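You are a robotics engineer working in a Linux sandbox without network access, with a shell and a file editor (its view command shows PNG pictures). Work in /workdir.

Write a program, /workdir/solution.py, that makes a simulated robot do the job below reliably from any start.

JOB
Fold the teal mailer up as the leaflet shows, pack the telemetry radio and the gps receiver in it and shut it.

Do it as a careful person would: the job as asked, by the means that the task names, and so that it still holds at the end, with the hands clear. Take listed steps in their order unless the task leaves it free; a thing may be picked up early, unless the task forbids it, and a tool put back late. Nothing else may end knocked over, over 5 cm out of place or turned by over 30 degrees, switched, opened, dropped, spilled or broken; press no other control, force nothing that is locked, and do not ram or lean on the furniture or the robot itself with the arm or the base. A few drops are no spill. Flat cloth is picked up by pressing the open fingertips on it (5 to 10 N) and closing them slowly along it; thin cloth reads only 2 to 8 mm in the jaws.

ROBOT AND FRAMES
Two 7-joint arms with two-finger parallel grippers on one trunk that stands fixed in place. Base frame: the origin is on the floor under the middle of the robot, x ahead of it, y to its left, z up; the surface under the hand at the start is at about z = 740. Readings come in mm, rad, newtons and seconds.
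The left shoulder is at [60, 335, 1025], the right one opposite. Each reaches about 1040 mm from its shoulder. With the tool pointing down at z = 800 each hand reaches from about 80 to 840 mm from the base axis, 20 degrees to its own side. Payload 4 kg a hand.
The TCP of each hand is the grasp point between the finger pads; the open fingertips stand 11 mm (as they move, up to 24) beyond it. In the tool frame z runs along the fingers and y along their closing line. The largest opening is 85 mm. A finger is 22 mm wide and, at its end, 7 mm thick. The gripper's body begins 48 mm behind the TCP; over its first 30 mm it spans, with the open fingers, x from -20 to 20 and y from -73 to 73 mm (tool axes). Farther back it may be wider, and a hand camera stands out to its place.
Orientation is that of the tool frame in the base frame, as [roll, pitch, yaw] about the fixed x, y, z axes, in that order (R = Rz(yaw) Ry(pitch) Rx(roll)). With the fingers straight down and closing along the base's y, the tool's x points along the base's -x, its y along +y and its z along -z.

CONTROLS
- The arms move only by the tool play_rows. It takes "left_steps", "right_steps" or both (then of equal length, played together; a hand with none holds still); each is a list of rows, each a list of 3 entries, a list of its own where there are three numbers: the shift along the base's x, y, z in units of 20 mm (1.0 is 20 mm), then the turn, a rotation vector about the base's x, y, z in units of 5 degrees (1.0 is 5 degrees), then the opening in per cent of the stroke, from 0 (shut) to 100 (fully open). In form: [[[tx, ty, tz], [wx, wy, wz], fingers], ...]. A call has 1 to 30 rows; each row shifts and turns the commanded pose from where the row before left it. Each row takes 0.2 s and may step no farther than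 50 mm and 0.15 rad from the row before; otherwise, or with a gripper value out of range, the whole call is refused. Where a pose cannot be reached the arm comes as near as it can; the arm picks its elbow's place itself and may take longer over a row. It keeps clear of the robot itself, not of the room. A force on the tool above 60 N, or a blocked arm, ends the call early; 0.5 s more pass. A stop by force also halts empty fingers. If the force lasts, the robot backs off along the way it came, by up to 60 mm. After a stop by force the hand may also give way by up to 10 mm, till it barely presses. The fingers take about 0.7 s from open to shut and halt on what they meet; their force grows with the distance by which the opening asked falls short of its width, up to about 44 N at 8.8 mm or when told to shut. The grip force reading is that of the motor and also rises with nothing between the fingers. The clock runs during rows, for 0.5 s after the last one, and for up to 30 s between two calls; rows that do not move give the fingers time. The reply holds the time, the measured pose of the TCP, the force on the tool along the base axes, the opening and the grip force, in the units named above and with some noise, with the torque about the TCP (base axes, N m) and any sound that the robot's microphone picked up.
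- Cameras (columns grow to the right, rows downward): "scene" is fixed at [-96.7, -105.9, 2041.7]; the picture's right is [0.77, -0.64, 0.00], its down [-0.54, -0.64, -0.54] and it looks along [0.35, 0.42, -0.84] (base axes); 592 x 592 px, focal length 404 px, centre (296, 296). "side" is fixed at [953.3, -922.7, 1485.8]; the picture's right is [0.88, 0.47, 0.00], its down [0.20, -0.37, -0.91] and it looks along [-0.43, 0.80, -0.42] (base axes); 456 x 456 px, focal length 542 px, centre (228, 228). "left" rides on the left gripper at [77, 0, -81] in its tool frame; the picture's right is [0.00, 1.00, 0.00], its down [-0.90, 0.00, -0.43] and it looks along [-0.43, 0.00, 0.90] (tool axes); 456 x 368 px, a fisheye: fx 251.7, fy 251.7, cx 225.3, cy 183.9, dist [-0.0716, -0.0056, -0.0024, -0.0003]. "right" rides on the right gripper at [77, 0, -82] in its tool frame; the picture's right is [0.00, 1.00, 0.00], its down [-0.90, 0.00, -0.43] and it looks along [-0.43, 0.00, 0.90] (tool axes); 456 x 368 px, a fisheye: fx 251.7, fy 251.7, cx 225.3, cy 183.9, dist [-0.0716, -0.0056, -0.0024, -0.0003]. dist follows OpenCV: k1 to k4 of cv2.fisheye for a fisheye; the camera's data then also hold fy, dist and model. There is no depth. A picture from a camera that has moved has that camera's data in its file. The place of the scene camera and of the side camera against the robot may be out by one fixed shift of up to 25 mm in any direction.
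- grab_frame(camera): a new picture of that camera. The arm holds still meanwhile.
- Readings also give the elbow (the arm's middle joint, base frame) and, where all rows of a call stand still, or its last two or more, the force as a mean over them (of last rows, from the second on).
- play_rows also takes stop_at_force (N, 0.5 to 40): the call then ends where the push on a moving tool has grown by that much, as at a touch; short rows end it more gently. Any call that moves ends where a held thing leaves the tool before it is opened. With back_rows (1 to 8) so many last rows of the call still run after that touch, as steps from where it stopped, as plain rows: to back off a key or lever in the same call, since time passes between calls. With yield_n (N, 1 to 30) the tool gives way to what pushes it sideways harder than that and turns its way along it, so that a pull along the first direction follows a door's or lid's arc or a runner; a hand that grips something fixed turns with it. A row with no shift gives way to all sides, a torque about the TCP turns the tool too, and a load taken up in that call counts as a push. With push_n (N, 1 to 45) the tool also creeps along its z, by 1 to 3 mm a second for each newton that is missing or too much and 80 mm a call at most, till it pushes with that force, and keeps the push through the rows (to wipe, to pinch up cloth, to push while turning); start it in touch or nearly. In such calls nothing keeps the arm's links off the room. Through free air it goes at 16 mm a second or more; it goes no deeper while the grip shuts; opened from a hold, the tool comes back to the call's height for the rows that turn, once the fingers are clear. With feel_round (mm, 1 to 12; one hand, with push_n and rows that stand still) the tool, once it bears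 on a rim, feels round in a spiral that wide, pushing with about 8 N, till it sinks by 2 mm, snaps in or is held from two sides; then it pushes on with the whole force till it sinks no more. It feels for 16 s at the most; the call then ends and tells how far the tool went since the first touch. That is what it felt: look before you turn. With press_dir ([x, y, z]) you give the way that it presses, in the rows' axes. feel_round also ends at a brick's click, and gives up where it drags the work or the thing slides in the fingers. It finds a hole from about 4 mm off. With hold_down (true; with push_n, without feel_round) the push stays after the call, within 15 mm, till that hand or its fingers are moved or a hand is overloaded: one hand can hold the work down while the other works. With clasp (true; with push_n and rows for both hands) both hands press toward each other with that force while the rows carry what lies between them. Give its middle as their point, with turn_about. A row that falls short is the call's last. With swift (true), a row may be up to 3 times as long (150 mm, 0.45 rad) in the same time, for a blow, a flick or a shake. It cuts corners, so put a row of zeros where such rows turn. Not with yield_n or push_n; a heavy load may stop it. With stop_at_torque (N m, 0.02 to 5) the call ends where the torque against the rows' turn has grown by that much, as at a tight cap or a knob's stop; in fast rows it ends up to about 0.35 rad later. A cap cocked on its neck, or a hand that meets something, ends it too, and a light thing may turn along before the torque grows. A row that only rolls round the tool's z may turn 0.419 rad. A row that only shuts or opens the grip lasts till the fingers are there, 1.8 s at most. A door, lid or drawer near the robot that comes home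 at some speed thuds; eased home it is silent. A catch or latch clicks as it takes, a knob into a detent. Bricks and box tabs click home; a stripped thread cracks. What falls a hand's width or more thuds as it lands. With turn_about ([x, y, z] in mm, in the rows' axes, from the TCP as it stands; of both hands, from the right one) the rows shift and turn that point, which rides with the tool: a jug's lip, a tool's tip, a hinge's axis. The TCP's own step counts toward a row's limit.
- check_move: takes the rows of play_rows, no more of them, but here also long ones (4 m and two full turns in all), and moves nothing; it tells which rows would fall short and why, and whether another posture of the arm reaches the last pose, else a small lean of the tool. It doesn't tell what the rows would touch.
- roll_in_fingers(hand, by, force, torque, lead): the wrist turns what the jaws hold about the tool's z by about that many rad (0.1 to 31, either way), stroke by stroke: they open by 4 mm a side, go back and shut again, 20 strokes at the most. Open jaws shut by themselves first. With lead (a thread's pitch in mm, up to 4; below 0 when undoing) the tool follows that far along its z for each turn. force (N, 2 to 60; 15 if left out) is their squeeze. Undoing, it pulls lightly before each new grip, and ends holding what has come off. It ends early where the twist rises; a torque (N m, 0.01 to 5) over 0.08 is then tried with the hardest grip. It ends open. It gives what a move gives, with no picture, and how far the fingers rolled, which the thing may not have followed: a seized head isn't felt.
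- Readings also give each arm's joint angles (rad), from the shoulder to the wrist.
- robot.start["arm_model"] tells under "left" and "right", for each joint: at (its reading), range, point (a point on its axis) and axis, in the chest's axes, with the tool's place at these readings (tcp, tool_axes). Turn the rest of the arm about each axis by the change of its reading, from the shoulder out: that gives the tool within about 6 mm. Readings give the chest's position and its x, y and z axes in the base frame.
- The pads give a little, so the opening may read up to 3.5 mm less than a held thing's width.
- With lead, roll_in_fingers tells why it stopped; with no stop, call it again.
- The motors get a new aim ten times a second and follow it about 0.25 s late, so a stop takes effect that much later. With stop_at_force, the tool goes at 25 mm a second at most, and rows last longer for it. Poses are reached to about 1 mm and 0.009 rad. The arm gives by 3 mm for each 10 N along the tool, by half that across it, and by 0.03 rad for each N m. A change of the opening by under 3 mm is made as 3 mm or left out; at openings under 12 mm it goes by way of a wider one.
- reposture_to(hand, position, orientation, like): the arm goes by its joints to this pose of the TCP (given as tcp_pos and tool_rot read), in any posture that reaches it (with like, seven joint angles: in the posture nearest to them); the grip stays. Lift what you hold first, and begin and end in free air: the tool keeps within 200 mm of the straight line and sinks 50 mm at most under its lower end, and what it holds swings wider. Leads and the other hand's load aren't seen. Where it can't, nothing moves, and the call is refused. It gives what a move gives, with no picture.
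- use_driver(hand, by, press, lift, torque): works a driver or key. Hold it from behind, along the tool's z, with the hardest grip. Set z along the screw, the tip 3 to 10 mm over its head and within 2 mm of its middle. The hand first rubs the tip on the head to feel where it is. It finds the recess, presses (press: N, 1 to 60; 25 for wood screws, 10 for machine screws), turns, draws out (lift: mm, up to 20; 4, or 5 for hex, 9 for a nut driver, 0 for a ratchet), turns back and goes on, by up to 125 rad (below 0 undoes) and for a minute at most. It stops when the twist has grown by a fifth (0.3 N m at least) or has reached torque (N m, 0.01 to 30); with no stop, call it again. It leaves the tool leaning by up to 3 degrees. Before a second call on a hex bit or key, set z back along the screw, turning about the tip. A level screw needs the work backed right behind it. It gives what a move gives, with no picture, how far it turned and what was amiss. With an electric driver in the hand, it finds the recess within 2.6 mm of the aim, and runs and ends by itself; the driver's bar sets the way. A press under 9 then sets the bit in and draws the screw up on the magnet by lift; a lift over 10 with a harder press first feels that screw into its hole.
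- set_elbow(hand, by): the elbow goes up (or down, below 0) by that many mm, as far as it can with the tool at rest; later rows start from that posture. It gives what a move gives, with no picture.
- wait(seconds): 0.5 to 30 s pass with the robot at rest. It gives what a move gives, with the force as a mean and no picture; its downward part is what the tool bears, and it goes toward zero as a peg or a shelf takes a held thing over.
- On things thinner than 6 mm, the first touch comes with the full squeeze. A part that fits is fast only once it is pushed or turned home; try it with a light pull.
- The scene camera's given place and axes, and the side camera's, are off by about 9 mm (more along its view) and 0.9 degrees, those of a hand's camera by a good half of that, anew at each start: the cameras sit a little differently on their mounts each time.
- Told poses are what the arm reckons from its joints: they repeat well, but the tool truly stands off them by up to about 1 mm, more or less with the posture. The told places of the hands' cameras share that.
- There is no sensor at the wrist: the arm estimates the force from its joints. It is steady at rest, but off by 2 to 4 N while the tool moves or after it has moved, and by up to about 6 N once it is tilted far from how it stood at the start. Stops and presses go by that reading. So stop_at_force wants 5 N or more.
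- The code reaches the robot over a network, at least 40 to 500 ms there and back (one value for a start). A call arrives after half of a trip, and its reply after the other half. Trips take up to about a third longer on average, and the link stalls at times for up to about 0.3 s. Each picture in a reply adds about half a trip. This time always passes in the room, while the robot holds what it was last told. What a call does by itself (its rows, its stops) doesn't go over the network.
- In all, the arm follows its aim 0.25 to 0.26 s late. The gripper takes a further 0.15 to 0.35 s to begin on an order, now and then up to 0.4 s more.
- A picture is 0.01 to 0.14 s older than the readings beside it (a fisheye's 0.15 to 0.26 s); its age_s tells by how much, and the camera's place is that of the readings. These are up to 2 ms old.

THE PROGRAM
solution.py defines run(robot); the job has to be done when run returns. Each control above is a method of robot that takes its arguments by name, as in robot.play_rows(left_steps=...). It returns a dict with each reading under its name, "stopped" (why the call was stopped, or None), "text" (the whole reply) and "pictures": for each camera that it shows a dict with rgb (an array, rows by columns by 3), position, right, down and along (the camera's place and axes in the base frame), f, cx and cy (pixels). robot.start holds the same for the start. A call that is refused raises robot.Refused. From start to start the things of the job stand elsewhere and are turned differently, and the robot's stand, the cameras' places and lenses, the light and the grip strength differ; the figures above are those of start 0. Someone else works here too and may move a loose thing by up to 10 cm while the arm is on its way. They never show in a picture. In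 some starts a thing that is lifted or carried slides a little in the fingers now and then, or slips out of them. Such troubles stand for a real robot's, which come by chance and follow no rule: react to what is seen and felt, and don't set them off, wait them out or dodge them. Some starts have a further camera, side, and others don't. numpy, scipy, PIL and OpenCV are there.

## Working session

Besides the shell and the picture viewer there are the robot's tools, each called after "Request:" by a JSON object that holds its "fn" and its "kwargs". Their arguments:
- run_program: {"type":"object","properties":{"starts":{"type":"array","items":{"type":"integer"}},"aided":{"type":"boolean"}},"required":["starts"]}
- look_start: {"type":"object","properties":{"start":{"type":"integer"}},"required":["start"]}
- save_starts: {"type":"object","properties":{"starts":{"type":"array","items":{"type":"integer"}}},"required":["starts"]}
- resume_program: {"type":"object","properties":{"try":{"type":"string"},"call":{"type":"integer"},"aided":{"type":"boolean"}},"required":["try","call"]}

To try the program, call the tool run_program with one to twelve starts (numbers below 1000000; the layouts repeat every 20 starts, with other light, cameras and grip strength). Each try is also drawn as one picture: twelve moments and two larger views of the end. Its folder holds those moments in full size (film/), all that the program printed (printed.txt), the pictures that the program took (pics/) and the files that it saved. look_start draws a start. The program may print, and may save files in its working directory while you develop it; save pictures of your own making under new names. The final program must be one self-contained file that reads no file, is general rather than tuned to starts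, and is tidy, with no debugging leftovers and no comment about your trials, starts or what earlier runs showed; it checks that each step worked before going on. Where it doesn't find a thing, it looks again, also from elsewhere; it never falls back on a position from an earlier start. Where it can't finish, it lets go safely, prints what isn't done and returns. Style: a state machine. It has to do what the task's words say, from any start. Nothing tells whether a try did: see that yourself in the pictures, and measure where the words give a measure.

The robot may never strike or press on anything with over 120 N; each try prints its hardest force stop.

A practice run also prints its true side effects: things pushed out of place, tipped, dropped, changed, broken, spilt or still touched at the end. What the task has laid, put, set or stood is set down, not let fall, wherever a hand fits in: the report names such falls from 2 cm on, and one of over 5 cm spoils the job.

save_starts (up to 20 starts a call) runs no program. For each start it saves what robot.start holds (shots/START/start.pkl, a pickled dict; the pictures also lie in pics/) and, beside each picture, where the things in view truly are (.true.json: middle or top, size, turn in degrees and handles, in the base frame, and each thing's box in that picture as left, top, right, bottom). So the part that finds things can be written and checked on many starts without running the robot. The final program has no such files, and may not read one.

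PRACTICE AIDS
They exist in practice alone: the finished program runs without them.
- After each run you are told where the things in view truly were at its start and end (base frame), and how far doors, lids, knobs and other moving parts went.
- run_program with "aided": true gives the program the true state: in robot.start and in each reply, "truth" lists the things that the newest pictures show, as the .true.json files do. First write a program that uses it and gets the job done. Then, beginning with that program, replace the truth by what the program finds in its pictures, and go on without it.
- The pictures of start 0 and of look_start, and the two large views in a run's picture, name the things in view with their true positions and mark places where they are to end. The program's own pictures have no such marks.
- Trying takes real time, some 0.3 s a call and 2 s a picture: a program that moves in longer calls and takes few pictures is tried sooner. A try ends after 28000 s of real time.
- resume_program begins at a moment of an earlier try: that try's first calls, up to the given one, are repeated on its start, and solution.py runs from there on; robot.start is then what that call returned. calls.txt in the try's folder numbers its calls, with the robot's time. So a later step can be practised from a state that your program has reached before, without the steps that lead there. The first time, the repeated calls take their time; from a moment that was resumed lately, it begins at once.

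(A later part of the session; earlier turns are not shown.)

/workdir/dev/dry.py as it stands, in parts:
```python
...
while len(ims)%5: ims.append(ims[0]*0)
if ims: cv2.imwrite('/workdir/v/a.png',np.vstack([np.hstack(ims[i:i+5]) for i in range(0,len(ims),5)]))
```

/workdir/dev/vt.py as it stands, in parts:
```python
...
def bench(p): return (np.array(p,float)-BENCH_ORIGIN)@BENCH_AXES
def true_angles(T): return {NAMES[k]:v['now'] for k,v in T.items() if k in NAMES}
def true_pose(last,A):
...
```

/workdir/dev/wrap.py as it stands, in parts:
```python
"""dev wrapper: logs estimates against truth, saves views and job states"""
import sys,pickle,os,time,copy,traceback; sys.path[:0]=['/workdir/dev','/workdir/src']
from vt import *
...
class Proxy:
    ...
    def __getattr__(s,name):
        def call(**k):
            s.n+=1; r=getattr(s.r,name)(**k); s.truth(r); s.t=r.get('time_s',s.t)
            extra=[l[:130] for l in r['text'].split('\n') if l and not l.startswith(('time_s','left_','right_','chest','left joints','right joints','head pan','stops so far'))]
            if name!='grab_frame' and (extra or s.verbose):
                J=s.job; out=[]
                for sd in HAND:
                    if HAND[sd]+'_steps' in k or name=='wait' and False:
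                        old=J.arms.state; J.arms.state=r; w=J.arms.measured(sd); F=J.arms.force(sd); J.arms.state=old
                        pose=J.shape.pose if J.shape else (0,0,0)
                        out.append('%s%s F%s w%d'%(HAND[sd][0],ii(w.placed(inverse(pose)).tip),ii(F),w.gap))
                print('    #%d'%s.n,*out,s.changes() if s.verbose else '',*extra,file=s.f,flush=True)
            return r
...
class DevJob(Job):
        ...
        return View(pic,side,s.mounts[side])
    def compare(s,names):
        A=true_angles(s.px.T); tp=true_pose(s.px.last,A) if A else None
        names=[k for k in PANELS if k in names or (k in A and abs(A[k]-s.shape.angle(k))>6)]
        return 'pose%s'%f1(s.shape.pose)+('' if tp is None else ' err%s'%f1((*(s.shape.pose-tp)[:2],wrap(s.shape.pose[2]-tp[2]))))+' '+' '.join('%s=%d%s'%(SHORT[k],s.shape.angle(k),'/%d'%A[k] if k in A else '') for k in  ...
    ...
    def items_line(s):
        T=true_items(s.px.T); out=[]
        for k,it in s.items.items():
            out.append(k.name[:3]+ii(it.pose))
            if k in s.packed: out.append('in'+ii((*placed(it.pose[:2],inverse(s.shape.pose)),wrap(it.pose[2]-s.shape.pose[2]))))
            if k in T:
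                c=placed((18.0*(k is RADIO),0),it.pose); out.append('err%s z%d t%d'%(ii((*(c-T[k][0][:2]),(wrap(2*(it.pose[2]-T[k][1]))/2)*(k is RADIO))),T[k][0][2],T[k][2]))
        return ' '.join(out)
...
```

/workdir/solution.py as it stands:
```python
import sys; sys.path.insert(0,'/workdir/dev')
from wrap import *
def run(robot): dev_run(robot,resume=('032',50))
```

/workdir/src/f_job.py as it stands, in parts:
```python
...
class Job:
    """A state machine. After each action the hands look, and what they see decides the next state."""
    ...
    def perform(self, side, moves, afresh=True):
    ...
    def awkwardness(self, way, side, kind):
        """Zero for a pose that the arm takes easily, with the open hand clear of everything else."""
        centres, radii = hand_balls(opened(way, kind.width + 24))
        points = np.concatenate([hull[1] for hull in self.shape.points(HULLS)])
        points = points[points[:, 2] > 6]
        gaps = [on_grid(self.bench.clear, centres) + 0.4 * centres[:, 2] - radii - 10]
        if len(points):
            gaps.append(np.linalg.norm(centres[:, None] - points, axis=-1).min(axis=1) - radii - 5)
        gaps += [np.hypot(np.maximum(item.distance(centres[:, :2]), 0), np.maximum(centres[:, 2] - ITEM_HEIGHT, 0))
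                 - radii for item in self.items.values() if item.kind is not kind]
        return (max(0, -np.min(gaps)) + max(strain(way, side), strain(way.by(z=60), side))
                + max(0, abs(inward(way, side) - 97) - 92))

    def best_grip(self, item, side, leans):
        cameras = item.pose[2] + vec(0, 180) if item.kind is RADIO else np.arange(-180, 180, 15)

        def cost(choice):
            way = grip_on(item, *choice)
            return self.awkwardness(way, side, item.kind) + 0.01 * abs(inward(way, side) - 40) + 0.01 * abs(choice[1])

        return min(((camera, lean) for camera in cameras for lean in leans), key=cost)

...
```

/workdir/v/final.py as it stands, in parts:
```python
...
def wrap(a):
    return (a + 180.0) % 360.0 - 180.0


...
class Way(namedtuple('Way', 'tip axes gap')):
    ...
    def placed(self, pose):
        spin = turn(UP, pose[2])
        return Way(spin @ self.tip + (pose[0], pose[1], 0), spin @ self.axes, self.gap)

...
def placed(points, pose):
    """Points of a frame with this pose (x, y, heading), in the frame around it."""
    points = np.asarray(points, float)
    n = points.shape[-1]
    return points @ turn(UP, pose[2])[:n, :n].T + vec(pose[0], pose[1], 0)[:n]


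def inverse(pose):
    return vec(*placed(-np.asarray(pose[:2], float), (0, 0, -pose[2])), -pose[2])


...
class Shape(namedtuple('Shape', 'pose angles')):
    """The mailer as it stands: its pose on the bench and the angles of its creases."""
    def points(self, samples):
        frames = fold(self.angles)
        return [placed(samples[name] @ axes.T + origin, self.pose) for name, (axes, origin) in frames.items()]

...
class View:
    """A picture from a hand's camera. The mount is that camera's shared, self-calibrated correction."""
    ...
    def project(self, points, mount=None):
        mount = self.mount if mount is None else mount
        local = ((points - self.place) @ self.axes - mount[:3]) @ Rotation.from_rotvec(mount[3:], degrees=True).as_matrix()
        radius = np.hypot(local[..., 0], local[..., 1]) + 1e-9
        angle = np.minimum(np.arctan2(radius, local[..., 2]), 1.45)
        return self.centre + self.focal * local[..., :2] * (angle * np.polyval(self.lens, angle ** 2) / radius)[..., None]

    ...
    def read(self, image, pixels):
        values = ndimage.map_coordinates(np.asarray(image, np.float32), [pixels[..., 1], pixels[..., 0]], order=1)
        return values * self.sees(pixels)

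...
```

```bash
cd /workdir; ./ll
```

```text
resumed 50 ('raise_lid',)
    #64 l(-140,-23,12) F(-1,0,-1) w34  stopped in row 3 (left hand): the held thing left the tool; the commanded pose is now the measured one
  look pose(43.5,376.4,0.6) err(0.2,0.6,-0.0) B=85/84 LID=3/4 T=13/19 RBE=0/-6 LBE=0/-6 cpu0.5
#68 135s slide (0,495,0)
  look pose(-0.5,497.7,0.4) err(0.0,-0.2,0.0) B=77/84 RBE=0/-6 LBE=0/-6 cpu0.2
#77 154s raise front 
  look pose(-1.9,502.4,-1.6) err(0.1,-0.6,0.3) F=82/81 RBE=0/-6 LBE=0/-6 cpu0.3
#97 198s bend inner right 
  look pose(-2.1,502.5,-1.7) err(0.1,-0.5,0.2) RBE=0/-6 RI=20/19 LBE=0/-6 cpu0.3
#111 226s bend inner left 
  look pose(-2.0,502.9,-1.7) err(0.8,-0.1,0.2) RBE=0/-6 LBE=0/-6 LI=22/19 cpu0.3
#125 252s fold ears left 
  look pose(-2.0,504.8,-2.8) err(0.4,-0.2,0.2) F=71/70 B=72/71 RBE=0/-6 LFE=96/95 LBE=95/92 cpu0.6
#146 302s right walls left 
  look pose(-2.6,505.7,-3.3) err(0.4,-0.3,0.2) F=82/81 B=85/84 LID=3/4 RBE=0/-6 RW=0/-8 cpu0.5
#166 346s roll wall left 
    #182 l(-84,24,17) F(-1,-6,24) w15  heard: click, click
  look pose(-2.5,507.3,-3.9) err(1.0,0.2,-0.1) F=88/87 B=87/87 LID=5/4 RBE=0/-6 RW=0/-8 LO=87/89 LT=89/79 LI=90/99 cpu0.7
#187 393s fold ears right 
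  look pose(-2.4,507.4,-3.7) err(0.8,-0.6,0.1) F=90/89 B=87/88 RFE=95/97 RBE=92/95 RW=0/-8 LT=89/77 LI=90/101 cpu0.6
#205 438s roll wall right 
    #218 r(84,23,15) F(1,-4,24) w15  heard: click, click
  look pose(-2.4,506.9,-3.3) err(1.5,-0.4,0.2) F=90/89 B=88/88 LID=3/3 RO=90/89 RW=0/-8 LT=89/76 LI=90/102 cpu0.6
#223 483s pack telemetry radio 
  picked cam-59 lean12 w32.1 tel(-279,666,154) err(5,0,0) z8 t0 gps(282,496,0) err(-1,1,0) z8 t0
  look pose(-2.4,507.1,-3.3) err(1.5,0.1,0.0) RW=0/-8 LT=89/76 LI=90/102 cpu0.2
  packed tel(-20,488,122) in(-17,-20,125) err(7,-17,0) z11 t0 gps(282,496,0) err(-1,1,0) z8 t0
#236 507s pack gps receiver 
  picked cam-120 lean19 w51.2 tel(-20,488,122) in(-17,-20,125) err(7,-17,0) z11 t0 gps(285,500,0) err(3,4,0) z8 t0
  look pose(-2.3,507.1,-3.2) err(1.4,-0.0,0.0) RW=0/-8 LT=89/76 LI=90/103 cpu0.2
  packed tel(-20,488,122) in(-17,-20,125) err(7,-17,0) z11 t0 gps(25,516,0) in(26,10,3) err(4,0,0) z11 t0
#249 530s fold first wing 
  look pose(-2.0,507.2,-3.4) err(0.9,0.2,-0.1) RW=0/-8 LT=89/76 LI=90/103 LW=101/100 cpu0.3
#265 564s fold wing and tuck 
  look pose(-3.8,507.3,-3.6) err(0.8,-0.4,-0.0) LID=0/1 T=55/55 RW=101/103 LT=89/76 LI=90/102 cpu0.5
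#294 626s shut lid 
    #305 l(-30,-35,80) F(1,1,1) w36  stopped in row 4 (left hand): the held thing left the tool; the commanded pose is now the measured one
    #309 l(-31,-44,113) F(2,0,-1) w44  stopped in row 3 (left hand): the held thing left the tool; the commanded pose is now the measured one
  look pose(-7.7,498.2,-2.6) err(1.1,-0.6,-0.0) LID=84/82 RW=92/103 LT=89/76 LI=90/102 LW=92/100 cpu0.3
#313 667s shut lid 
    #326 l(-32,-44,130) F(1,-1,-2) w43  stopped in row 2 (left hand): the held thing left the tool; the commanded pose is now the measured one
  look pose(-13.0,486.1,3.3) err(1.9,0.5,0.3) LID=86/84 RW=92/103 LT=89/76 LI=90/102 LW=92/100 cpu0.3
#330 704s END 
final 704s B=89 F=90 LBE=89 LFE=89 LI=102 LID=84 LO=89 LT=76 LW=100 RBE=89 RFE=89 RI=90 RO=89 RT=88 RW=103 T=94
```

View /workdir/runs/033_start5/film.png

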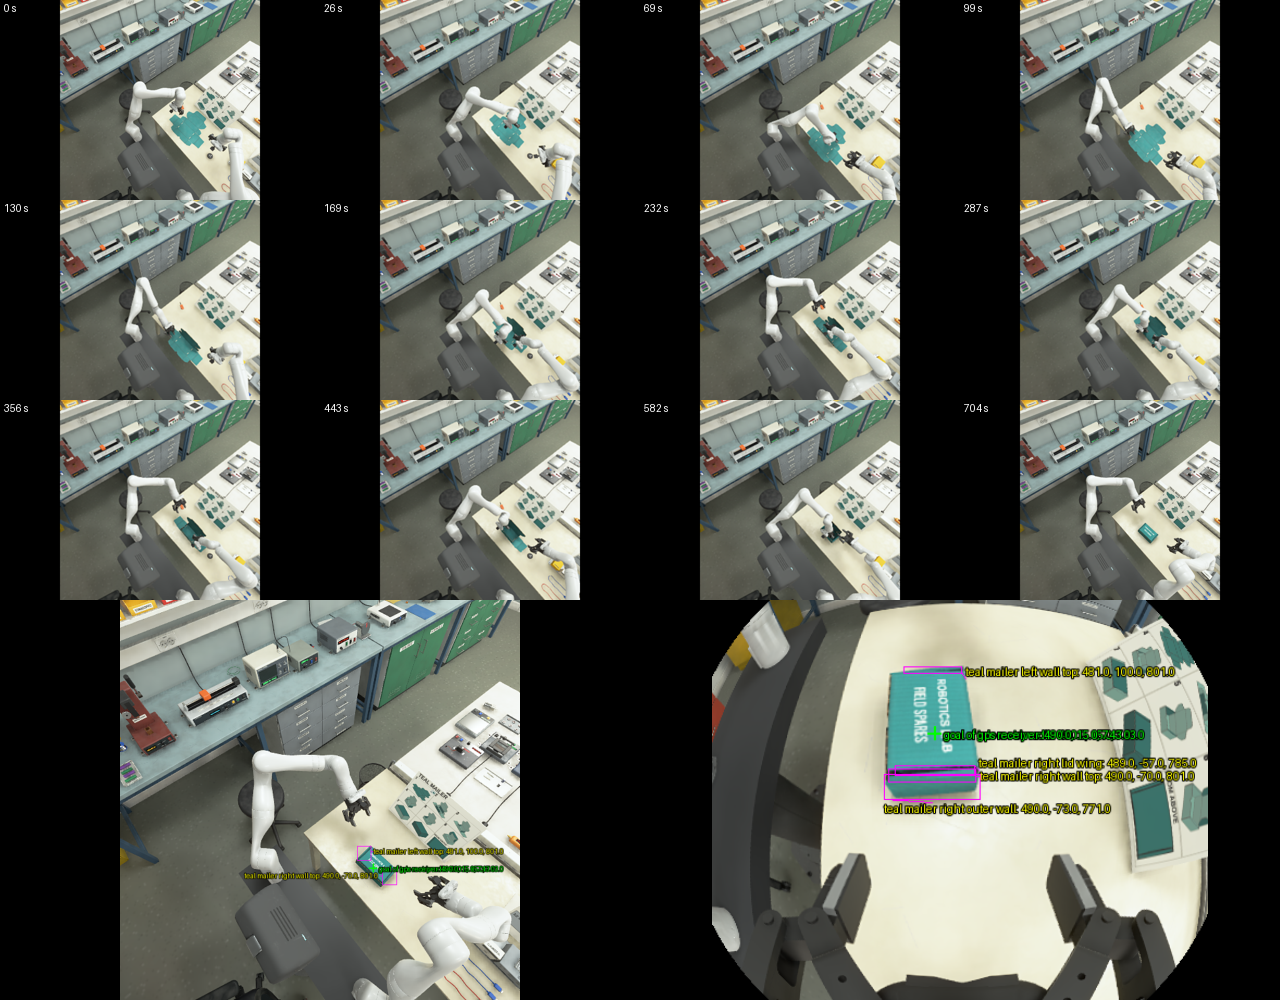

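```bash
cd /workdir; cat > dev/show.py <<'E'
"""show.py run n1 n2 ...: views (by call number, nearest) with the fitted/true outline"""
import sys; sys.path.insert(0,'/workdir/dev')
from wrap import *
def load(run): return pickle.load(open(glob.glob(f'/workdir/runs/{run}*/shots.pkl')[0],'rb'))
def tshape(s):
    A=true_angles(s['T']); p=true_pose(s['truth'],A); return None if p is None else Shape(p,A)
def draw(s,shape=None,k=1.5,crop=None):
    v=View(s['pic'],s['side'],s['mount']); im=cv2.resize(s['pic']['rgb'][...,::-1].copy(),None,fx=k,fy=k,interpolation=cv2.INTER_CUBIC)
    if shape is not None:
        for h in shape.points(HULLS): cv2.polylines(im,[np.round(((v.project(h[0])+.5)*k-.5)*8).astype(np.int32)],True,(0,0,255),1,cv2.LINE_AA,3)
    cv2.putText(im,'#%d %s'%(s['n'],HAND[s['side']]),(5,20),0,.6,(255,0,255),2)
    return im
def tile(ims,cols):
    ims=ims+[np.zeros_like(ims[0])]*(-len(ims)%cols); return np.vstack([np.hstack(ims[i:i+cols]) for i in range(0,len(ims),cols)])
if __name__=='__main__':
    S=load(sys.argv[1]); ims=[]; k=float(os.environ.get('K',1.3))
    for a in sys.argv[2:]:
        s=min(S,key=lambda s:abs(s['n']-int(a))); ims.append(draw(s,tshape(s) if os.environ.get('T') else None,k))
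    cv2.imwrite('/workdir/v/a.png',tile(ims,2 if len(ims)<5 else 3))
E
python3 dev/show.py 033 235 236 312 313; ls runs/033_start5/pics | wc -l;  ls runs/033_start5/pics | tail
```

```text
70
339_left.json
339_left.png
358_right.json
358_right.png
359_left.json
359_left.png
376_right.json
376_right.png
377_left.json
377_left.png
```

View /workdir/v/a.png

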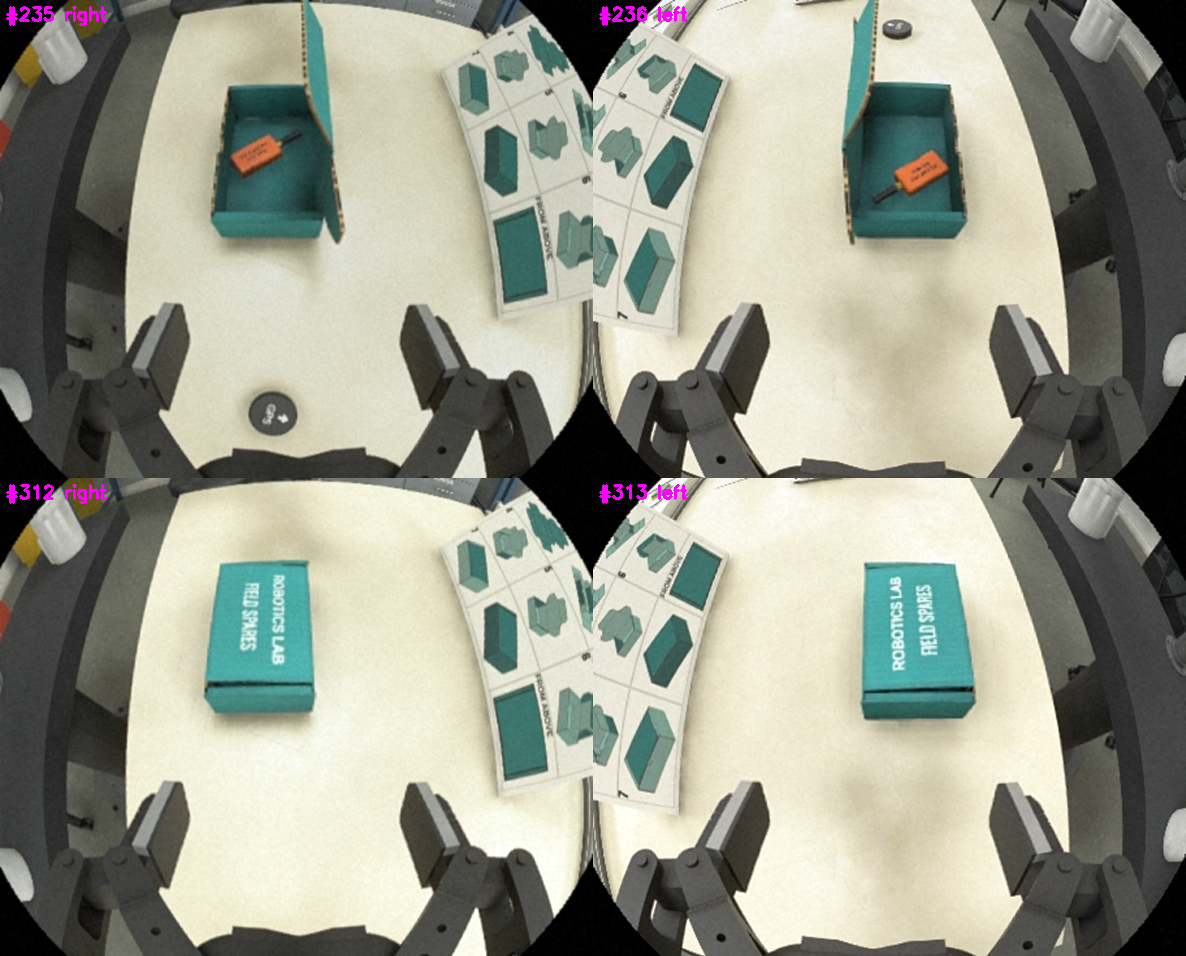

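```bash
cd /workdir; cat > v/t5.py <<'E'
import sys; sys.path.insert(0,'/workdir/dev')
from show import *
S=load('033')
for s in S:
    t=s['truth'].get('telemetry radio')
    if s['n']>220: 
        sh=tshape(s)
        print(s['n'],t and (placed(bench(t['centre']),inverse(sh.pose)) if sh else None,t['yaw'],t['size']), sh and sh.pose, s['truth'].get('teal mailer inside'))
E
python3 v/t5.py; sed -n 220,240p runs/033_start5/calls.txt
```

```text
222 (array([-298.8,  147.5,    8. ]), 66.0, [95.0, 32.0, 16.0]) [ -3.9 507.3  -3.5] {'name': 'teal mailer inside', 'top': [511.0, 3.0, 743.0], 'size': [132.0, 81.0], 'yaw': -93.0}
223 (array([-298.8,  147.5,    8. ]), 66.0, [95.0, 32.0, 16.0]) [ -3.9 507.3  -3.5] {'name': 'teal mailer inside', 'top': [511.0, 3.0, 743.0], 'size': [132.0, 81.0], 'yaw': -93.0}
226 (array([-299. ,  147.2,    8. ]), 66.0, [95.0, 32.0, 16.0]) [ -3.8 507.4  -3.6] {'name': 'teal mailer inside', 'top': [511.0, 3.0, 743.0], 'size': [132.0, 81.0], 'yaw': -93.0}
235 (array([-23. ,  -3.3,  11. ]), 31.0, [95.0, 32.0, 16.0]) [ -3.9 507.   -3.3] {'name': 'teal mailer inside', 'top': [511.0, 3.0, 743.0], 'size': [132.0, 81.0], 'yaw': -93.0}
236 (array([-23. ,  -3.3,  11. ]), 31.0, [95.0, 32.0, 16.0]) [ -3.9 507.   -3.3] {'name': 'teal mailer inside', 'top': [511.0, 3.0, 743.0], 'size': [132.0, 81.0], 'yaw': -93.0}
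239 (array([-23. ,  -3.3,  11. ]), 31.0, [95.0, 32.0, 16.0]) [ -3.8 507.   -3.3] {'name': 'teal mailer inside', 'top': [511.0, 3.0, 743.0], 'size': [132.0, 81.0], 'yaw': -93.0}
248 (array([-23.1,  -3.4,  11. ]), 31.0, [95.0, 32.0, 16.0]) [ -3.7 507.1  -3.2] {'name': 'teal mailer inside', 'top': [511.0, 3.0, 743.0], 'size': [132.0, 81.0], 'yaw': -93.0}
249 (array([-23.1,  -3.4,  11. ]), 31.0, [95.0, 32.0, 16.0]) [ -3.7 507.1  -3.2] {'name': 'teal mailer inside', 'top': [511.0, 3.0, 743.0], 'size': [132.0, 81.0], 'yaw': -93.0}
264 (array([-23. ,  -3.3,  11. ]), 31.0, [95.0, 32.0, 16.0]) [ -2.9 507.   -3.3] {'name': 'teal mailer inside', 'top': [511.0, 2.0, 743.0], 'size': [132.0, 81.0], 'yaw': -93.0}
265 (array([-23. ,  -3.3,  11. ]), 31.0, [95.0, 32.0, 16.0]) [ -2.9 507.   -3.3] {'name': 'teal mailer inside', 'top': [511.0, 2.0, 743.0], 'size': [132.0, 81.0], 'yaw': -93.0}
293 (array([-24.2,  -3.2,  11. ]), 30.0, [95.0, 32.0, 16.0]) [ -4.6 507.7  -3.5] {'name': 'teal mailer inside', 'top': [512.0, 4.0, 743.0], 'size': [132.0, 81.0], 'yaw': -94.0}
294 (array([-24.2,  -3.2,  11. ]), 30.0, [95.0, 32.0, 16.0]) [ -4.6 507.7  -3.5] {'name': 'teal mailer inside', 'top': [512.0, 4.0, 743.0], 'size': [132.0, 81.0], 'yaw': -94.0}
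312 (array([-24. ,  -3.9,  11. ]), 32.0, [95.0, 32.0, 16.0]) [ -8.9 498.9  -2.5] {'name': 'teal mailer inside', 'top': [503.0, 9.0, 743.0], 'size': [132.0, 81.0], 'yaw': -93.0}
313 (array([-24. ,  -3.9,  11. ]), 32.0, [95.0, 32.0, 16.0]) [ -8.9 498.9  -2.5] {'name': 'teal mailer inside', 'top': [503.0, 9.0, 743.0], 'size': [132.0, 81.0], 'yaw': -93.0}
329 (array([-23.3,  -3.4,  11. ]), 38.0, [95.0, 32.0, 16.0]) [-14.9 485.6   3. ] {'name': 'teal mailer inside', 'top': [490.0, 15.0, 743.0], 'size': [132.0, 81.0], 'yaw': -87.0}
330 (array([-23.3,  -3.4,  11. ]), 38.0, [95.0, 32.0, 16.0]) [-14.9 485.6   3. ] {'name': 'teal mailer inside', 'top': [490.0, 15.0, 743.0], 'size': [132.0, 81.0], 'yaw': -87.0}
220 479.8 s play_rows
221 483.6 s play_rows
222 483.6 s grab_frame
223 483.8 s grab_frame
224 487.5 s play_rows
225 488.7 s play_rows
226 488.7 s grab_frame
227 490.1 s play_rows
228 491.6 s play_rows
229 493.3 s play_rows
230 499.3 s play_rows
231 500.3 s play_rows
232 501.9 s play_rows
233 503.6 s play_rows
234 507.7 s play_rows
235 507.8 s grab_frame
236 507.9 s grab_frame
237 511.4 s play_rows
238 512.6 s play_rows
239 512.7 s grab_frame
240 514.0 s play_rows
```

```bash
cd /workdir; sed -i 's/kind is RADIO/kind == RADIO/g; s/item.kind is not kind/item.kind != kind/' src/*.py; sed -i 's/k is RADIO/k==RADIO/g' dev/wrap.py; grep -n " is not \| is [A-Z]" src/*.py | grep -v "'" ; tail -25 runs/027_start5/log.txt | cut -c1-170; sed -n '/def close/,$p' dev/st.py | head -40; tail -30 runs/027_start5/solution.py
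```

```text
src/a_base.py:84:        return Way(self.tip + (x, y, z), self.axes, self.gap if gap is None else gap)
src/c_sight.py:27:        mount = self.mount if mount is None else mount
src/d_bench.py:143:    return None if pose is None else Item(kind, pose)
src/f_job.py:331:            if seen is None:
src/f_job.py:379:                                  + [other.distance(GRID) - 90 for other in self.items.values() if other is not item])
src/f_job.py:415:        if seen is None:
src/f_job.py:466:        """The first step of the leaflet that is not seen to be done."""
src/f_job.py:483:        if self.bench is None or len(self.items) < 2:
src/f_job.py:486:        if step is None:
#2 bear l p(-48,54,107) e(0,0,4) F(-4,-2,7) w7 B=89 F=90 LI=88 LW=172 LO=90 LT=91 RFE=90 RI=91 RO=90 RT=88 T=21 |d0,0,0 y-0 t0 
#5 tuck r p(27,55,158) e(-1,-1,3) F(1,-1,5) w62 LID=2 RW=101 T=103 |d1,0,2 y1 t1 
#7 untuck r p(27,71,236) e(0,0,0) F(1,-1,-1) w61 T=57 |d1,0,1 y1 t1 
#10 hold r p(89,-31,68) e(-1,0,10) F(5,-2,16) w0 LID=-0 |d1,0,0 y1 t0 
#11 unwing l p(-198,49,149) e(2,-1,-1) F(0,0,-2) w62 LW=104 |d1,0,0 y1 t0 
#15 fold l p(-18,49,180) e(2,-1,-1) F(2,-1,0) w55 LID=4 T=64 |d0,0,0 y0 t0 
#16 fold l p(-18,41,161) e(3,-1,1) F(1,-1,4) w46 LID=5 T=94 |d0,0,0 y0 t0 
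#17 vee l p(-18,28,143) e(2,-2,2) F(0,-1,6) w37 LID=12 T=116 |d0,0,0 y0 t0 
#18 arc l p(-17,-1,121) e(3,-2,1) F(-1,-2,4) w37 LID=35 |d-0,2,0 y-1 t0 
#19 arc l p(-18,-14,97) e(3,-1,2) F(1,0,2) w42 LID=50 |d-0,2,0 y-1 t0 
#20 arc l p(-18,-18,83) e(2,-2,1) F(2,-2,3) w46 LID=60 T=114 |d-0,2,0 y-1 t0 
#21 arc l p(-17,-20,75) e(3,-2,1) F(0,-2,4) w50 LID=65 T=110 |d-0,2,0 y-1 t0 
#25 let l p(-20,-31,81) e(0,0,0) F(2,-1,0) w43 RW=102 T=104 |d-3,-2,0 y1 t0 
#26 shut l p(-20,-38,78) e(0,3,8) F(-2,-1,12) w44 LID=70 RW=109 T=103 |d-4,-5,0 y3 t0 
#27 shut l p(-20,-41,66) e(0,1,4) F(0,0,3) w44 LID=81 RW=108 T=97 |d-5,-5,0 y3 t0 
#28 shut l p(-20,-42,55) e(0,0,1) F(1,0,1) w44 LID=90 RW=101 T=89 |d-5,-5,0 y3 t0 
#29 held l p(-20,-42,55) e(0,0,1) F(2,0,1) w44  |d-5,-5,0 y3 t0 
#35 rest r p(116,-31,129) e(0,0,0) F(2,0,-3) w0 B=91 F=89 LI=88 LW=103 LO=90 LT=91 LID=90 RFE=90 RI=91 RW=101 RO=90 RT=88 T=89 |d-5,-5,0 y3 t0 
import sys; sys.path.insert(0,'/workdir/dev')
from st import *
def run(robot):
    x=X(robot); x.snap('left'); x.setM(); x.g['left']=0; x.g['right']=0
    x.A={'B':89,'F':89,'LFE':90,'LBE':90,'LO':90,'LT':90,'LI':90,'RFE':90,'RBE':90,'RO':90,'RT':90,'RI':90,'T':19,'RW':101}
    if 'Dry' in str(type(x)): wing(x,-1,1); inhold(x,1)
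    p,R,g=x.here('left'); x.go('left',[(p-[0,0,4],R,0)]*2,tag='bear'); x.up('right',100); tuck(x); x.go('right',[([150,20,230],O(0,10,-120),0)]); tophold(x,1); unwing(x,-1)
    x.snap('side','right'); x.setM(); shut(x)
    x.up('right',60,(30,0))
    x.snap('side','right','left'); x.full(); x.log('rest','right')
    x.sheet()
```

```bash
cd /workdir; python3 - <<'E'
p='dev/wrap.py'; s=open(p).read()
s=s.replace('''    def compare(s,names):''','''    def perform(s,side,moves,afresh=True):
        k=s.cfg.get('split')
        if k and s.px.verbose:
            moves=[Move(m.ways[i:i+k],m.step,m.pause*(i+k>=len(m.ways))) for m in moves for i in range(0,len(m.ways),k)]
        Job.perform(s,side,moves,afresh)
    def compare(s,names):''')
s=s.replace("if HAND[sd]+'_steps' in k or name=='wait' and False:","if HAND[sd]+'_steps' in k:")
open(p,'w').write(s)
E
./dv "verbose=('shut_lid',),split=3"
```

```text
(no output)
```

Request:
{"fn": "run_program", "kwargs": {"starts": [0,2,9,4], "aided": true}}

```text
start 0: the program ran to its end; ended at 462 s after 226 calls; force stops 0; side effects: none; picture: runs/034_start0/film.png
truly, at the start (base frame, mm): teal mailer middle [433.0, -46.0, 741.0], turned -42.0 degrees; telemetry radio middle [450.0, 255.0, 748.0], turned 165.0 degrees; teal mailer inside top [436.0, -43.0, 743.0], turned -42.0 degrees; gps receiver middle [362.0, -260.0, 748.0], turned -20.0 degrees; teal mailer left lid wing middle [470.0, 143.0, 741.0], turned to 0.0 degrees (shut 90.0, open 0.0); teal mailer tuck flap middle [596.0, 135.0, 741.0], turned to -0.0 degrees (shut 90.0, open 0.0); teal mailer lid middle [544.0, 77.0, 741.0], turned to -0.0 degrees (shut 90.0, open 0.0); teal mailer left back ear middle [407.0, 87.0, 741.0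], turned to 0.0 degrees (shut 90.0, open 0.0); teal mailer back wall middle [489.0, 16.0, 741.0], turned to -0.0 degrees (shut 90.0, open 0.0); teal mailer right lid wing middle [617.0, 11.0, 741.0], turned to 0.0 degrees (shut 90.0, open 0.0); teal mailer right front ear middle [459.0, -180.0, 741.0], turned to -0.0 degrees (shut 90.0, open 0.0); teal mailer right inner wall middle [570.0, -169.0, 741.0], turned to 0.0 degrees (shut 90.0, open 0.0); teal mailer right wall top middle [546.0, -147.0, 741.0], turned to 0.0 degrees (shut 90.0, open 0.0); teal mailer left outer wall middle [345.0, 32.0, 741.0], turned to -0.0 degrees (shut 90.0, open 0.0); teal mailer right outer wall middle [521.0, -125.0, 741.0], turned to -0.0 degrees (shut 90.0, open 0.0); teal mailer right back ear middle [569.0, -58.0, 741.0], turned to 0.0 degrees (shut 90.0, open 0.0)
truly, at the end (base frame, mm): teal mailer middle [498.0, -31.0, 741.0], turned -94.0 degrees; telemetry radio middle [609.0, 272.0, 748.0], turned 42.0 degrees; teal mailer inside top [502.0, -31.0, 743.0], turned -94.0 degrees; gps receiver middle [413.0, -337.0, 748.0], turned -40.0 degrees; teal mailer right lid wing middle [583.0, -136.0, 846.0], turned to 0.1 degrees (shut 90.0, open 0.0); teal mailer left lid wing middle [598.0, 61.0, 846.0], turned to 0.2 degrees (shut 90.0, open 0.0); teal mailer tuck flap middle [605.0, -39.0, 922.0], turned to 18.6 degrees (shut 90.0, open 0.0); teal mailer right inner wall middle [484.0, -211.0, 752.0], turned to 20.2 degrees (shut 90.0, open 0.0); teal mailer left inner wall middle [511.0, 150.0, 751.0], turned to 17.9 degrees (shut 90.0, open 0.0); teal mailer left back ear middle [547.0, 49.0, 777.0], turned to 94.2 degrees (shut 90.0, open 0.0); teal mailer right back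 ear middle [556.0, -144.0, 767.0], turned to -4.0 degrees (shut 90.0, open 0.0); teal mailer right wall top middle [486.0, -181.0, 742.0], turned to 0.1 degrees (shut 90.0, open 0.0); teal mailer left front ear middle [463.0, 55.0, 776.0], turned to 95.4 degrees (shut 90.0, open 0.0); teal mailer left wall top middle [509.0, 120.0, 742.0], turned to 1.0 degrees (shut 90.0, open 0.0); teal mailer right front ear middle [426.0, -134.0, 768.0], turned to -0.8 degrees (shut 90.0, open 0.0); teal mailer lid middle [590.0, -38.0, 846.0], turned to 5.4 degrees (shut 90.0, open 0.0)
truly, parts that move: teal mailer left lid wing turns from 90 (shut) to 0 (open) degrees: 0 at the start, 0 to 0.2 on the way, 0.2 at the end; teal mailer tuck flap turns from 90 (shut) to 0 (open) degrees: -0 at the start, -0 to 44.4 on the way, 18.6 at the end; teal mailer lid turns from 90 (shut) to 0 (open) degrees: -0 at the start, -0 to 15.4 on the way, 5.4 at the end; teal mailer left back ear turns from 90 (shut) to 0 (open) degrees: 0 at the start, -16.6 to 161.5 on the way, 94.2 at the end; teal mailer back wall turns from 90 (shut) to 0 (open) degrees: -0 at the start, -0 to 143.8 on the way, 67 at the end; teal mailer right lid wing turns from 90 (shut) to 0 (open) degrees: 0 at the start, 0 to 0.1 on the way, 0.1 at the end; teal mailer right front ear turns from 90 (shut) to 0 (open) degrees: -0 at the start, -11.6 to 0.1 on the way, -0.8 at the end; teal mailer right inner wall turns from 90 (shut) to 0 (open) degrees: 0 at the start, 0 to 48.9 on the way, 20.2 at the end
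right walls left: a pose is out of reach
right walls left: a pose is out of reach
right walls left: a pose is out of reach
right walls left: a pose is out of reach
Not done: "right walls left" keeps failing, so the mailer is left unfinished.

start 2: the program ran to its end; ended at 592 s after 281 calls; force stops 0; side effects: none; picture: runs/034_start2/film.png
truly, at the start (base frame, mm): teal mailer middle [584.0, 25.0, 741.0], turned -62.0 degrees; telemetry radio middle [368.0, 195.0, 748.0], turned -73.0 degrees; teal mailer inside top [587.0, 27.0, 743.0], turned -62.0 degrees; gps receiver middle [807.0, -212.0, 748.0], turned 103.0 degrees; teal mailer left inner wall middle [497.0, 186.0, 741.0], turned to 0.0 degrees (shut 90.0, open 0.0); teal mailer left wall top middle [512.0, 158.0, 741.0], turned to 0.0 degrees (shut 90.0, open 0.0); teal mailer left outer wall middle [527.0, 129.0, 741.0], turned to -0.0 degrees (shut 90.0, open 0.0); teal mailer left back ear middle [604.0, 160.0, 741.0], turned to 0.0 degrees (shut 90.0, open 0.0); teal mailer left front ear middle [460.0, 82.0, 741.0], turned to -0.0 degrees (shut 90.0, open 0.0); teal mailer left lid wing middle [683.0, 191.0, 741.0], turned to 0.0 degrees (shut 90.0, open 0.0); teal mailer back wall middle [657.0, 65.0, 741.0], turned to -0.0 degrees (shut 90.0, open 0.0); teal mailer front wall middle [510.0, -15.0, 741.0], turned to 0.0 degrees (shut 90.0, open 0.0); teal mailer lid middle [729.0, 104.0, 741.0], turned to -0.0 degrees (shut 90.0, open 0.0); teal mailer right front ear middle [563.0, -110.0, 741.0], turned to -0.0 degrees (shut 90.0, open 0.0); leaflet middle [821.0, 349.0, 873.0], turned -42.0 degrees; teal mailer tuck flap middle [798.0, 141.0, 741.0], turned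 to -0.0 degrees (shut 90.0, open 0.0)
truly, at the end (base frame, mm): teal mailer middle [505.0, 84.0, 741.0], turned -84.0 degrees; telemetry radio middle [535.0, 421.0, 748.0], turned -88.0 degrees; teal mailer inside top [509.0, 85.0, 743.0], turned -84.0 degrees; gps receiver middle [807.0, -212.0, 748.0], turned 103.0 degrees; teal mailer left lid wing middle [589.0, 192.0, 836.0], turned to 0.4 degrees (shut 90.0, open 0.0); teal mailer right lid wing middle [610.0, -4.0, 836.0], turned to -5.2 degrees (shut 90.0, open 0.0); teal mailer tuck flap middle [588.0, 92.0, 912.0], turned to 19.1 degrees (shut 90.0, open 0.0); teal mailer left inner wall middle [487.0, 265.0, 752.0], turned to 20.9 degrees (shut 90.0, open 0.0); teal mailer right inner wall middle [522.0, -96.0, 750.0], turned to 17.9 degrees (shut 90.0, open 0.0); teal mailer left back ear middle [553.0, 181.0, 777.0], turned to 73.6 degrees (shut 90.0, open 0.0); teal mailer right back ear middle [589.0, -17.0, 761.0], turned to -0.6 degrees (shut 90.0, open 0.0); teal mailer right front ear middle [458.0, -29.0, 769.0], turned to -0.8 degrees (shut 90.0, open 0.0); teal mailer right wall top middle [519.0, -66.0, 742.0], turned to 0.1 degrees (shut 90.0, open 0.0); teal mailer left wall top middle [490.0, 235.0, 742.0], turned to 0.2 degrees (shut 90.0, open 0.0); teal mailer left front ear middle [463.0, 160.0, 772.0], turned to 103.2 degrees (shut 90.0, open 0.0); teal mailer right outer wall middle [516.0, -33.0, 742.0], turned to 0.0 degrees (shut 90.0, open 0.0)
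truly, parts that move: teal mailer left inner wall turns from 90 (shut) to 0 (open) degrees: 0 at the start, 0 to 50.5 on the way, 20.9 at the end; teal mailer left wall top turns from 90 (shut) to 0 (open) degrees: 0 at the start, 0 to 3.7 on the way, 0.2 at the end; teal mailer left outer wall turns from 90 (shut) to 0 (open) degrees: -0 at the start, -0.9 to 0.3 on the way, 0 at the end; teal mailer left back ear turns from 90 (shut) to 0 (open) degrees: 0 at the start, -3.9 to 125.6 on the way, 73.6 at the end; teal mailer left front ear turns from 90 (shut) to 0 (open) degrees: -0 at the start, -12.6 to 172 on the way, 103.2 at the end; teal mailer left lid wing turns from 90 (shut) to 0 (open) degrees: 0 at the start, 0 to 0.4 on the way, 0.4 at the end; teal mailer back wall turns from 90 (shut) to 0 (open) degrees: -0 at the start, -0 to 143.2 on the way, 44.8 at the end; teal mailer front wall turns from 90 (shut) to 0 (open) degrees: 0 at the start, 0 to 140.9 on the way, 83.8 at the end
raise lid: the mailer is not seen where and as it should be
Not done: "right walls left" keeps failing, so the mailer is left unfinished.

start 9: the program ran to its end; ended at 754 s after 359 calls; force stops 0; side effects: none; picture: runs/034_start9/film.png
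truly, at the start (base frame, mm): teal mailer middle [493.0, 52.0, 741.0], turned -97.0 degrees; telemetry radio middle [593.0, 336.0, 748.0], turned -71.0 degrees; teal mailer inside top [497.0, 51.0, 743.0], turned -97.0 degrees; gps receiver middle [533.0, -284.0, 748.0], turned 85.0 degrees; teal mailer right wall top middle [476.0, -98.0, 741.0], turned to 0.0 degrees (shut 90.0, open 0.0); teal mailer right inner wall middle [472.0, -130.0, 741.0], turned to 0.0 degrees (shut 90.0, open 0.0); teal mailer right outer wall middle [479.0, -65.0, 741.0], turned to -0.0 degrees (shut 90.0, open 0.0); teal mailer right front ear middle [399.0, -47.0, 741.0], turned to -0.0 degrees (shut 90.0, open 0.0); teal mailer right back ear middle [562.0, -65.0, 741.0], turned to 0.0 degrees (shut 90.0, open 0.0); teal mailer left inner wall middle [514.0, 234.0, 741.0], turned to 0.0 degrees (shut 90.0, open 0.0); teal mailer left wall top middle [510.0, 202.0, 741.0], turned to 0.0 degrees (shut 90.0, open 0.0); teal mailer left outer wall middle [506.0, 169.0, 741.0], turned to -0.0 degrees (shut 90.0, open 0.0); teal mailer left front ear middle [424.0, 169.0, 741.0], turned to -0.0 degrees (shut 90.0, open 0.0); teal mailer front wall middle [410.0, 61.0, 741.0], turned to 0.0 degrees (shut 90.0, open 0.0); teal mailer back wall middle [576.0, 42.0, 741.0], turned to -0.0 degrees (shut 90.0, open 0.0); teal mailer left back ear middle [587.0, 150.0, 741.0], turned to 0.0 degrees (shut 90.0, open 0.0)
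truly, at the end (base frame, mm): teal mailer middle [501.0, 2.0, 741.0], turned -93.0 degrees; telemetry radio middle [498.0, 21.0, 751.0], turned -149.0 degrees; teal mailer inside top [505.0, 2.0, 743.0], turned -93.0 degrees; gps receiver middle [519.0, -27.0, 751.0], turned 77.0 degrees; teal mailer right lid wing middle [552.0, -99.0, 854.0], turned to -7.5 degrees (shut 90.0, open 0.0); teal mailer left lid wing middle [557.0, 97.0, 853.0], turned to 9.9 degrees (shut 90.0, open 0.0); teal mailer left wall top middle [506.0, 87.0, 801.0], turned to 86.1 degrees (shut 90.0, open 0.0); teal mailer right wall top middle [497.0, -83.0, 801.0], turned to 89.0 degrees (shut 90.0, open 0.0); teal mailer tuck flap middle [545.0, 0.0, 930.0], turned to 19.1 degrees (shut 90.0, open 0.0); teal mailer left front ear middle [476.0, 89.0, 770.0], turned to 89.5 degrees (shut 90.0, open 0.0); teal mailer left outer wall middle [506.0, 90.0, 771.0], turned to 89.5 degrees (shut 90.0, open 0.0); teal mailer right outer wall middle [496.0, -86.0, 771.0], turned to 89.5 degrees (shut 90.0, open 0.0); teal mailer right front ear middle [466.0, -81.0, 770.0], turned to 89.5 degrees (shut 90.0, open 0.0); teal mailer left inner wall middle [506.0, 83.0, 772.0], turned to 93.2 degrees (shut 90.0, open 0.0); teal mailer right inner wall middle [497.0, -79.0, 772.0], turned to 90.3 degrees (shut 90.0, open 0.0); teal mailer right back ear middle [527.0, -85.0, 770.0], turned to 89.5 degrees (shut 90.0, open 0.0)
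truly, parts that move: teal mailer right wall top turns from 90 (shut) to 0 (open) degrees: 0 at the start, 0 to 90.1 on the way, 89 at the end; teal mailer right inner wall turns from 90 (shut) to 0 (open) degrees: 0 at the start, 0 to 135.5 on the way, 90.3 at the end; teal mailer right outer wall turns from 90 (shut) to 0 (open) degrees: -0 at the start, -0 to 90.6 on the way, 89.5 at the end; teal mailer right front ear turns from 90 (shut) to 0 (open) degrees: -0 at the start, -18.4 to 168.4 on the way, 89.5 at the end; teal mailer right back ear turns from 90 (shut) to 0 (open) degrees: 0 at the start, -20.9 to 166.2 on the way, 89.5 at the end; teal mailer left inner wall turns from 90 (shut) to 0 (open) degrees: 0 at the start, 0 to 132.9 on the way, 93.2 at the end; teal mailer left wall top turns from 90 (shut) to 0 (open) degrees: 0 at the start, 0 to 89.6 on the way, 86.1 at the end; teal mailer left outer wall turns from 90 (shut) to 0 (open) degrees: -0 at the start, -0.1 to 91.1 on the way, 89.5 at the end
pack gps receiver: the gps receiver is not seen in the mailer
Not done: "survey" keeps failing, so the mailer is left unfinished.

start 4: the program ran to its end; ended at 379 s after 176 calls; force stops 0; side effects: none; picture: runs/034_start4/film.png
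truly, at the start (base frame, mm): teal mailer middle [573.0, 41.0, 741.0], turned 25.0 degrees; telemetry radio middle [707.0, 335.0, 748.0], turned -61.0 degrees; teal mailer inside top [571.0, 45.0, 743.0], turned 25.0 degrees; gps receiver middle [646.0, -132.0, 748.0], turned -80.0 degrees; teal mailer left front ear middle [508.0, -79.0, 741.0], turned to -0.0 degrees (shut 90.0, open 0.0); teal mailer tuck flap middle [472.0, 263.0, 741.0], turned to -0.0 degrees (shut 90.0, open 0.0); teal mailer front wall middle [607.0, -35.0, 741.0], turned to 0.0 degrees (shut 90.0, open 0.0); teal mailer left wall top middle [435.0, -22.0, 741.0], turned to 0.0 degrees (shut 90.0, open 0.0); teal mailer left outer wall middle [465.0, -8.0, 741.0], turned to -0.0 degrees (shut 90.0, open 0.0); teal mailer left inner wall middle [406.0, -35.0, 741.0], turned to 0.0 degrees (shut 90.0, open 0.0); teal mailer right lid wing middle [593.0, 233.0, 741.0], turned to 0.0 degrees (shut 90.0, open 0.0); teal mailer lid middle [504.0, 191.0, 741.0], turned to -0.0 degrees (shut 90.0, open 0.0); teal mailer left back ear middle [440.0, 71.0, 741.0], turned to 0.0 degrees (shut 90.0, open 0.0); teal mailer left lid wing middle [414.0, 151.0, 741.0], turned to 0.0 degrees (shut 90.0, open 0.0); teal mailer right front ear middle [706.0, 11.0, 741.0], turned to -0.0 degrees (shut 90.0, open 0.0); teal mailer right back ear middle [637.0, 161.0, 741.0], turned to 0.0 degrees (shut 90.0, open 0.0)
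truly, at the end (base frame, mm): teal mailer middle [519.0, 15.0, 742.0], turned -91.0 degrees; telemetry radio middle [707.0, 335.0, 748.0], turned -61.0 degrees; teal mailer inside top [523.0, 15.0, 743.0], turned -91.0 degrees; gps receiver middle [712.0, -309.0, 748.0], turned -83.0 degrees; teal mailer left lid wing middle [593.0, 112.0, 825.0], turned to 0.3 degrees (shut 90.0, open 0.0); teal mailer right lid wing middle [588.0, -85.0, 824.0], turned to 1.4 degrees (shut 90.0, open 0.0); teal mailer tuck flap middle [551.0, 14.0, 891.0], turned to 0.5 degrees (shut 90.0, open 0.0); teal mailer left inner wall middle [523.0, 198.0, 742.0], turned to 0.1 degrees (shut 90.0, open 0.0); teal mailer right inner wall middle [515.0, -168.0, 742.0], turned to 0.3 degrees (shut 90.0, open 0.0); teal mailer left front ear middle [463.0, 125.0, 769.0], turned to -0.7 degrees (shut 90.0, open 0.0); teal mailer left back ear middle [597.0, 122.0, 760.0], turned to 0.2 degrees (shut 90.0, open 0.0); teal mailer left wall top middle [522.0, 166.0, 742.0], turned to 0.0 degrees (shut 90.0, open 0.0); teal mailer right back ear middle [592.0, -96.0, 760.0], turned to 0.1 degrees (shut 90.0, open 0.0); teal mailer right front ear middle [458.0, -93.0, 769.0], turned to -0.7 degrees (shut 90.0, open 0.0); teal mailer right wall top middle [515.0, -136.0, 742.0], turned to 0.9 degrees (shut 90.0, open 0.0); teal mailer left outer wall middle [522.0, 133.0, 742.0], turned to -0.0 degrees (shut 90.0, open 0.0)
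truly, parts that move: teal mailer left front ear turns from 90 (shut) to 0 (open) degrees: -0 at the start, -11.5 to 1.2 on the way, -0.7 at the end; teal mailer tuck flap turns from 90 (shut) to 0 (open) degrees: -0 at the start, -24.6 to 45.4 on the way, 0.5 at the end; teal mailer front wall turns from 90 (shut) to 0 (open) degrees: 0 at the start, -0.8 to 140.4 on the way, 82.1 at the end; teal mailer left wall top turns from 90 (shut) to 0 (open) degrees: 0 at the start, 0 to 0.6 on the way, 0 at the end; teal mailer left outer wall turns from 90 (shut) to 0 (open) degrees: -0 at the start, -0.1 to 1 on the way, -0 at the end; teal mailer left inner wall turns from 90 (shut) to 0 (open) degrees: 0 at the start, 0 to 0.1 on the way, 0.1 at the end; teal mailer right lid wing turns from 90 (shut) to 0 (open) degrees: 0 at the start, -1.1 to 4.1 on the way, 1.4 at the end; teal mailer lid turns from 90 (shut) to 0 (open) degrees: -0 at the start, -0 to 135.1 on the way, 81 at the end
raise lid: a pose is out of reach
raise lid: a pose is out of reach
raise lid: a pose is out of reach
Not done: "raise lid" keeps failing, so the mailer is left unfinished.
```

```bash
cd /workdir; cat runs/034_start0/log.txt | cut -c1-170
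```

```text
  survey pose(46.3,433.5,48.1) err(-0.1,0.5,-0.1)  tel(-251,468,-102) err(1,1,3) z8 t0 gps(261,361,0) err(1,-1,0) z8 t0 lid 1 (0,330,-6) wall (30,485,0)
#25 33s park telemetry radio 
  picked cam74 lean0 w32.0 tel(-250,467,-105) err(0,0,0) z8 t0 gps(261,361,0) err(1,-1,0) z8 t0
  look pose(46.1,433.9,48.2) err(-0.3,0.9,-0.1)  cpu0.2
  parked tel(-260,595,132) err(0,-1,0) z8 t0 gps(261,361,0) err(1,-1,0) z8 t0
#38 67s park gps receiver 
  picked cam-120 lean0 w51.2 tel(-260,595,132) err(0,-1,0) z8 t0 gps(260,365,0) err(2,2,0) z8 t0
  look pose(46.2,434.0,48.2) err(-0.2,1.0,-0.1)  cpu0.2
  parked tel(-260,595,132) err(0,-1,0) z8 t0 gps(340,415,0) err(3,2,0) z8 t0
#51 85s slide (0,330,-6)
  look pose(20.5,346.9,9.2) err(-0.4,0.6,0.1)  cpu0.2
#61 102s slide (0,330,-6)
  look pose(3.3,333.2,-3.0) err(0.3,1.3,-0.0)  cpu0.2
#70 117s bend tuck 
  look pose(2.0,331.6,-3.2) err(-0.0,0.7,0.1) T=17/17 cpu0.3
#86 149s raise lid 
    #100 l(-141,-22,13) F(0,0,0) w43  stopped in row 3 (left hand): the held thing left the tool; the commanded pose is now the measured one
  look pose(2.1,330.7,-3.6) err(-0.6,1.0,0.1) B=83/83 LID=8/6 T=13/18 cpu0.5
#104 192s slide (30,485,0)
  look pose(30.6,490.0,-0.8) err(-0.4,0.7,0.1) LID=21/5 cpu0.2
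#113 211s raise front 
  look pose(29.7,495.0,-2.9) err(-0.3,0.8,0.0) F=83/82 LID=25/5 cpu0.3
#133 256s bend inner right 
  look pose(30.9,495.6,-2.9) err(-0.1,0.6,0.1) LID=28/5 RI=18/20 cpu0.3
#147 284s bend inner left 
  look pose(30.2,496.6,-2.8) err(0.2,0.8,0.1) LID=28/5 LI=20/17 cpu0.3
#161 311s fold ears left 
  look pose(31.1,498.4,-4.2) err(0.3,0.6,0.1) F=71/70 B=65/67 LFE=97/95 LBE=99/94 cpu0.6
#182 361s right walls left 
    #188 l(-66,168,223) F(-2,-1,2) w0  left hand out of reach, approached as far as the arm can: row 22 (row 22: joint 4 at its end (1 is at the shoulder); short by 22.0
  TROUBLE Trouble('a pose is out of reach')
  look pose(31.2,498.2,-4.2) err(0.2,0.8,0.1) F=71/70 B=66/67 LID=6/5 cpu0.4
#193 386s right walls left 
    #199 l(-66,166,226) F(-1,-3,0) w0  left hand out of reach, approached as far as the arm can: row 22 (row 22: joint 4 at its end (1 is at the shoulder); short by 22.0
  TROUBLE Trouble('a pose is out of reach')
  look pose(30.9,498.6,-4.2) err(0.5,0.8,0.1) F=71/70 B=66/67 LID=6/5 cpu0.5
#204 410s right walls left 
    #210 l(-63,165,225) F(-2,-2,2) w0  left hand out of reach, approached as far as the arm can: row 22 (row 22: joint 4 at its end (1 is at the shoulder); short by 19.0
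  TROUBLE Trouble('a pose is out of reach')
  look pose(30.9,498.8,-4.2) err(0.7,1.0,0.1) F=71/70 B=66/67 LID=6/5 cpu0.5
#215 435s right walls left 
    #221 l(-64,167,225) F(-1,-3,1) w0  left hand out of reach, approached as far as the arm can: row 22 (row 22: joint 4 at its end (1 is at the shoulder); short by 21.0
  TROUBLE Trouble('a pose is out of reach')
  look pose(31.0,498.5,-4.2) err(0.4,0.7,0.1) F=71/70 B=66/67 LID=6/5 cpu0.5
#226 461s right walls left 
final 461s B=67 F=70 LBE=94 LFE=95 LI=17 LID=5 LO=0 LT=1 LW=0 RBE=-4 RFE=0 RI=20 RO=0 RT=0 RW=0 T=18
```

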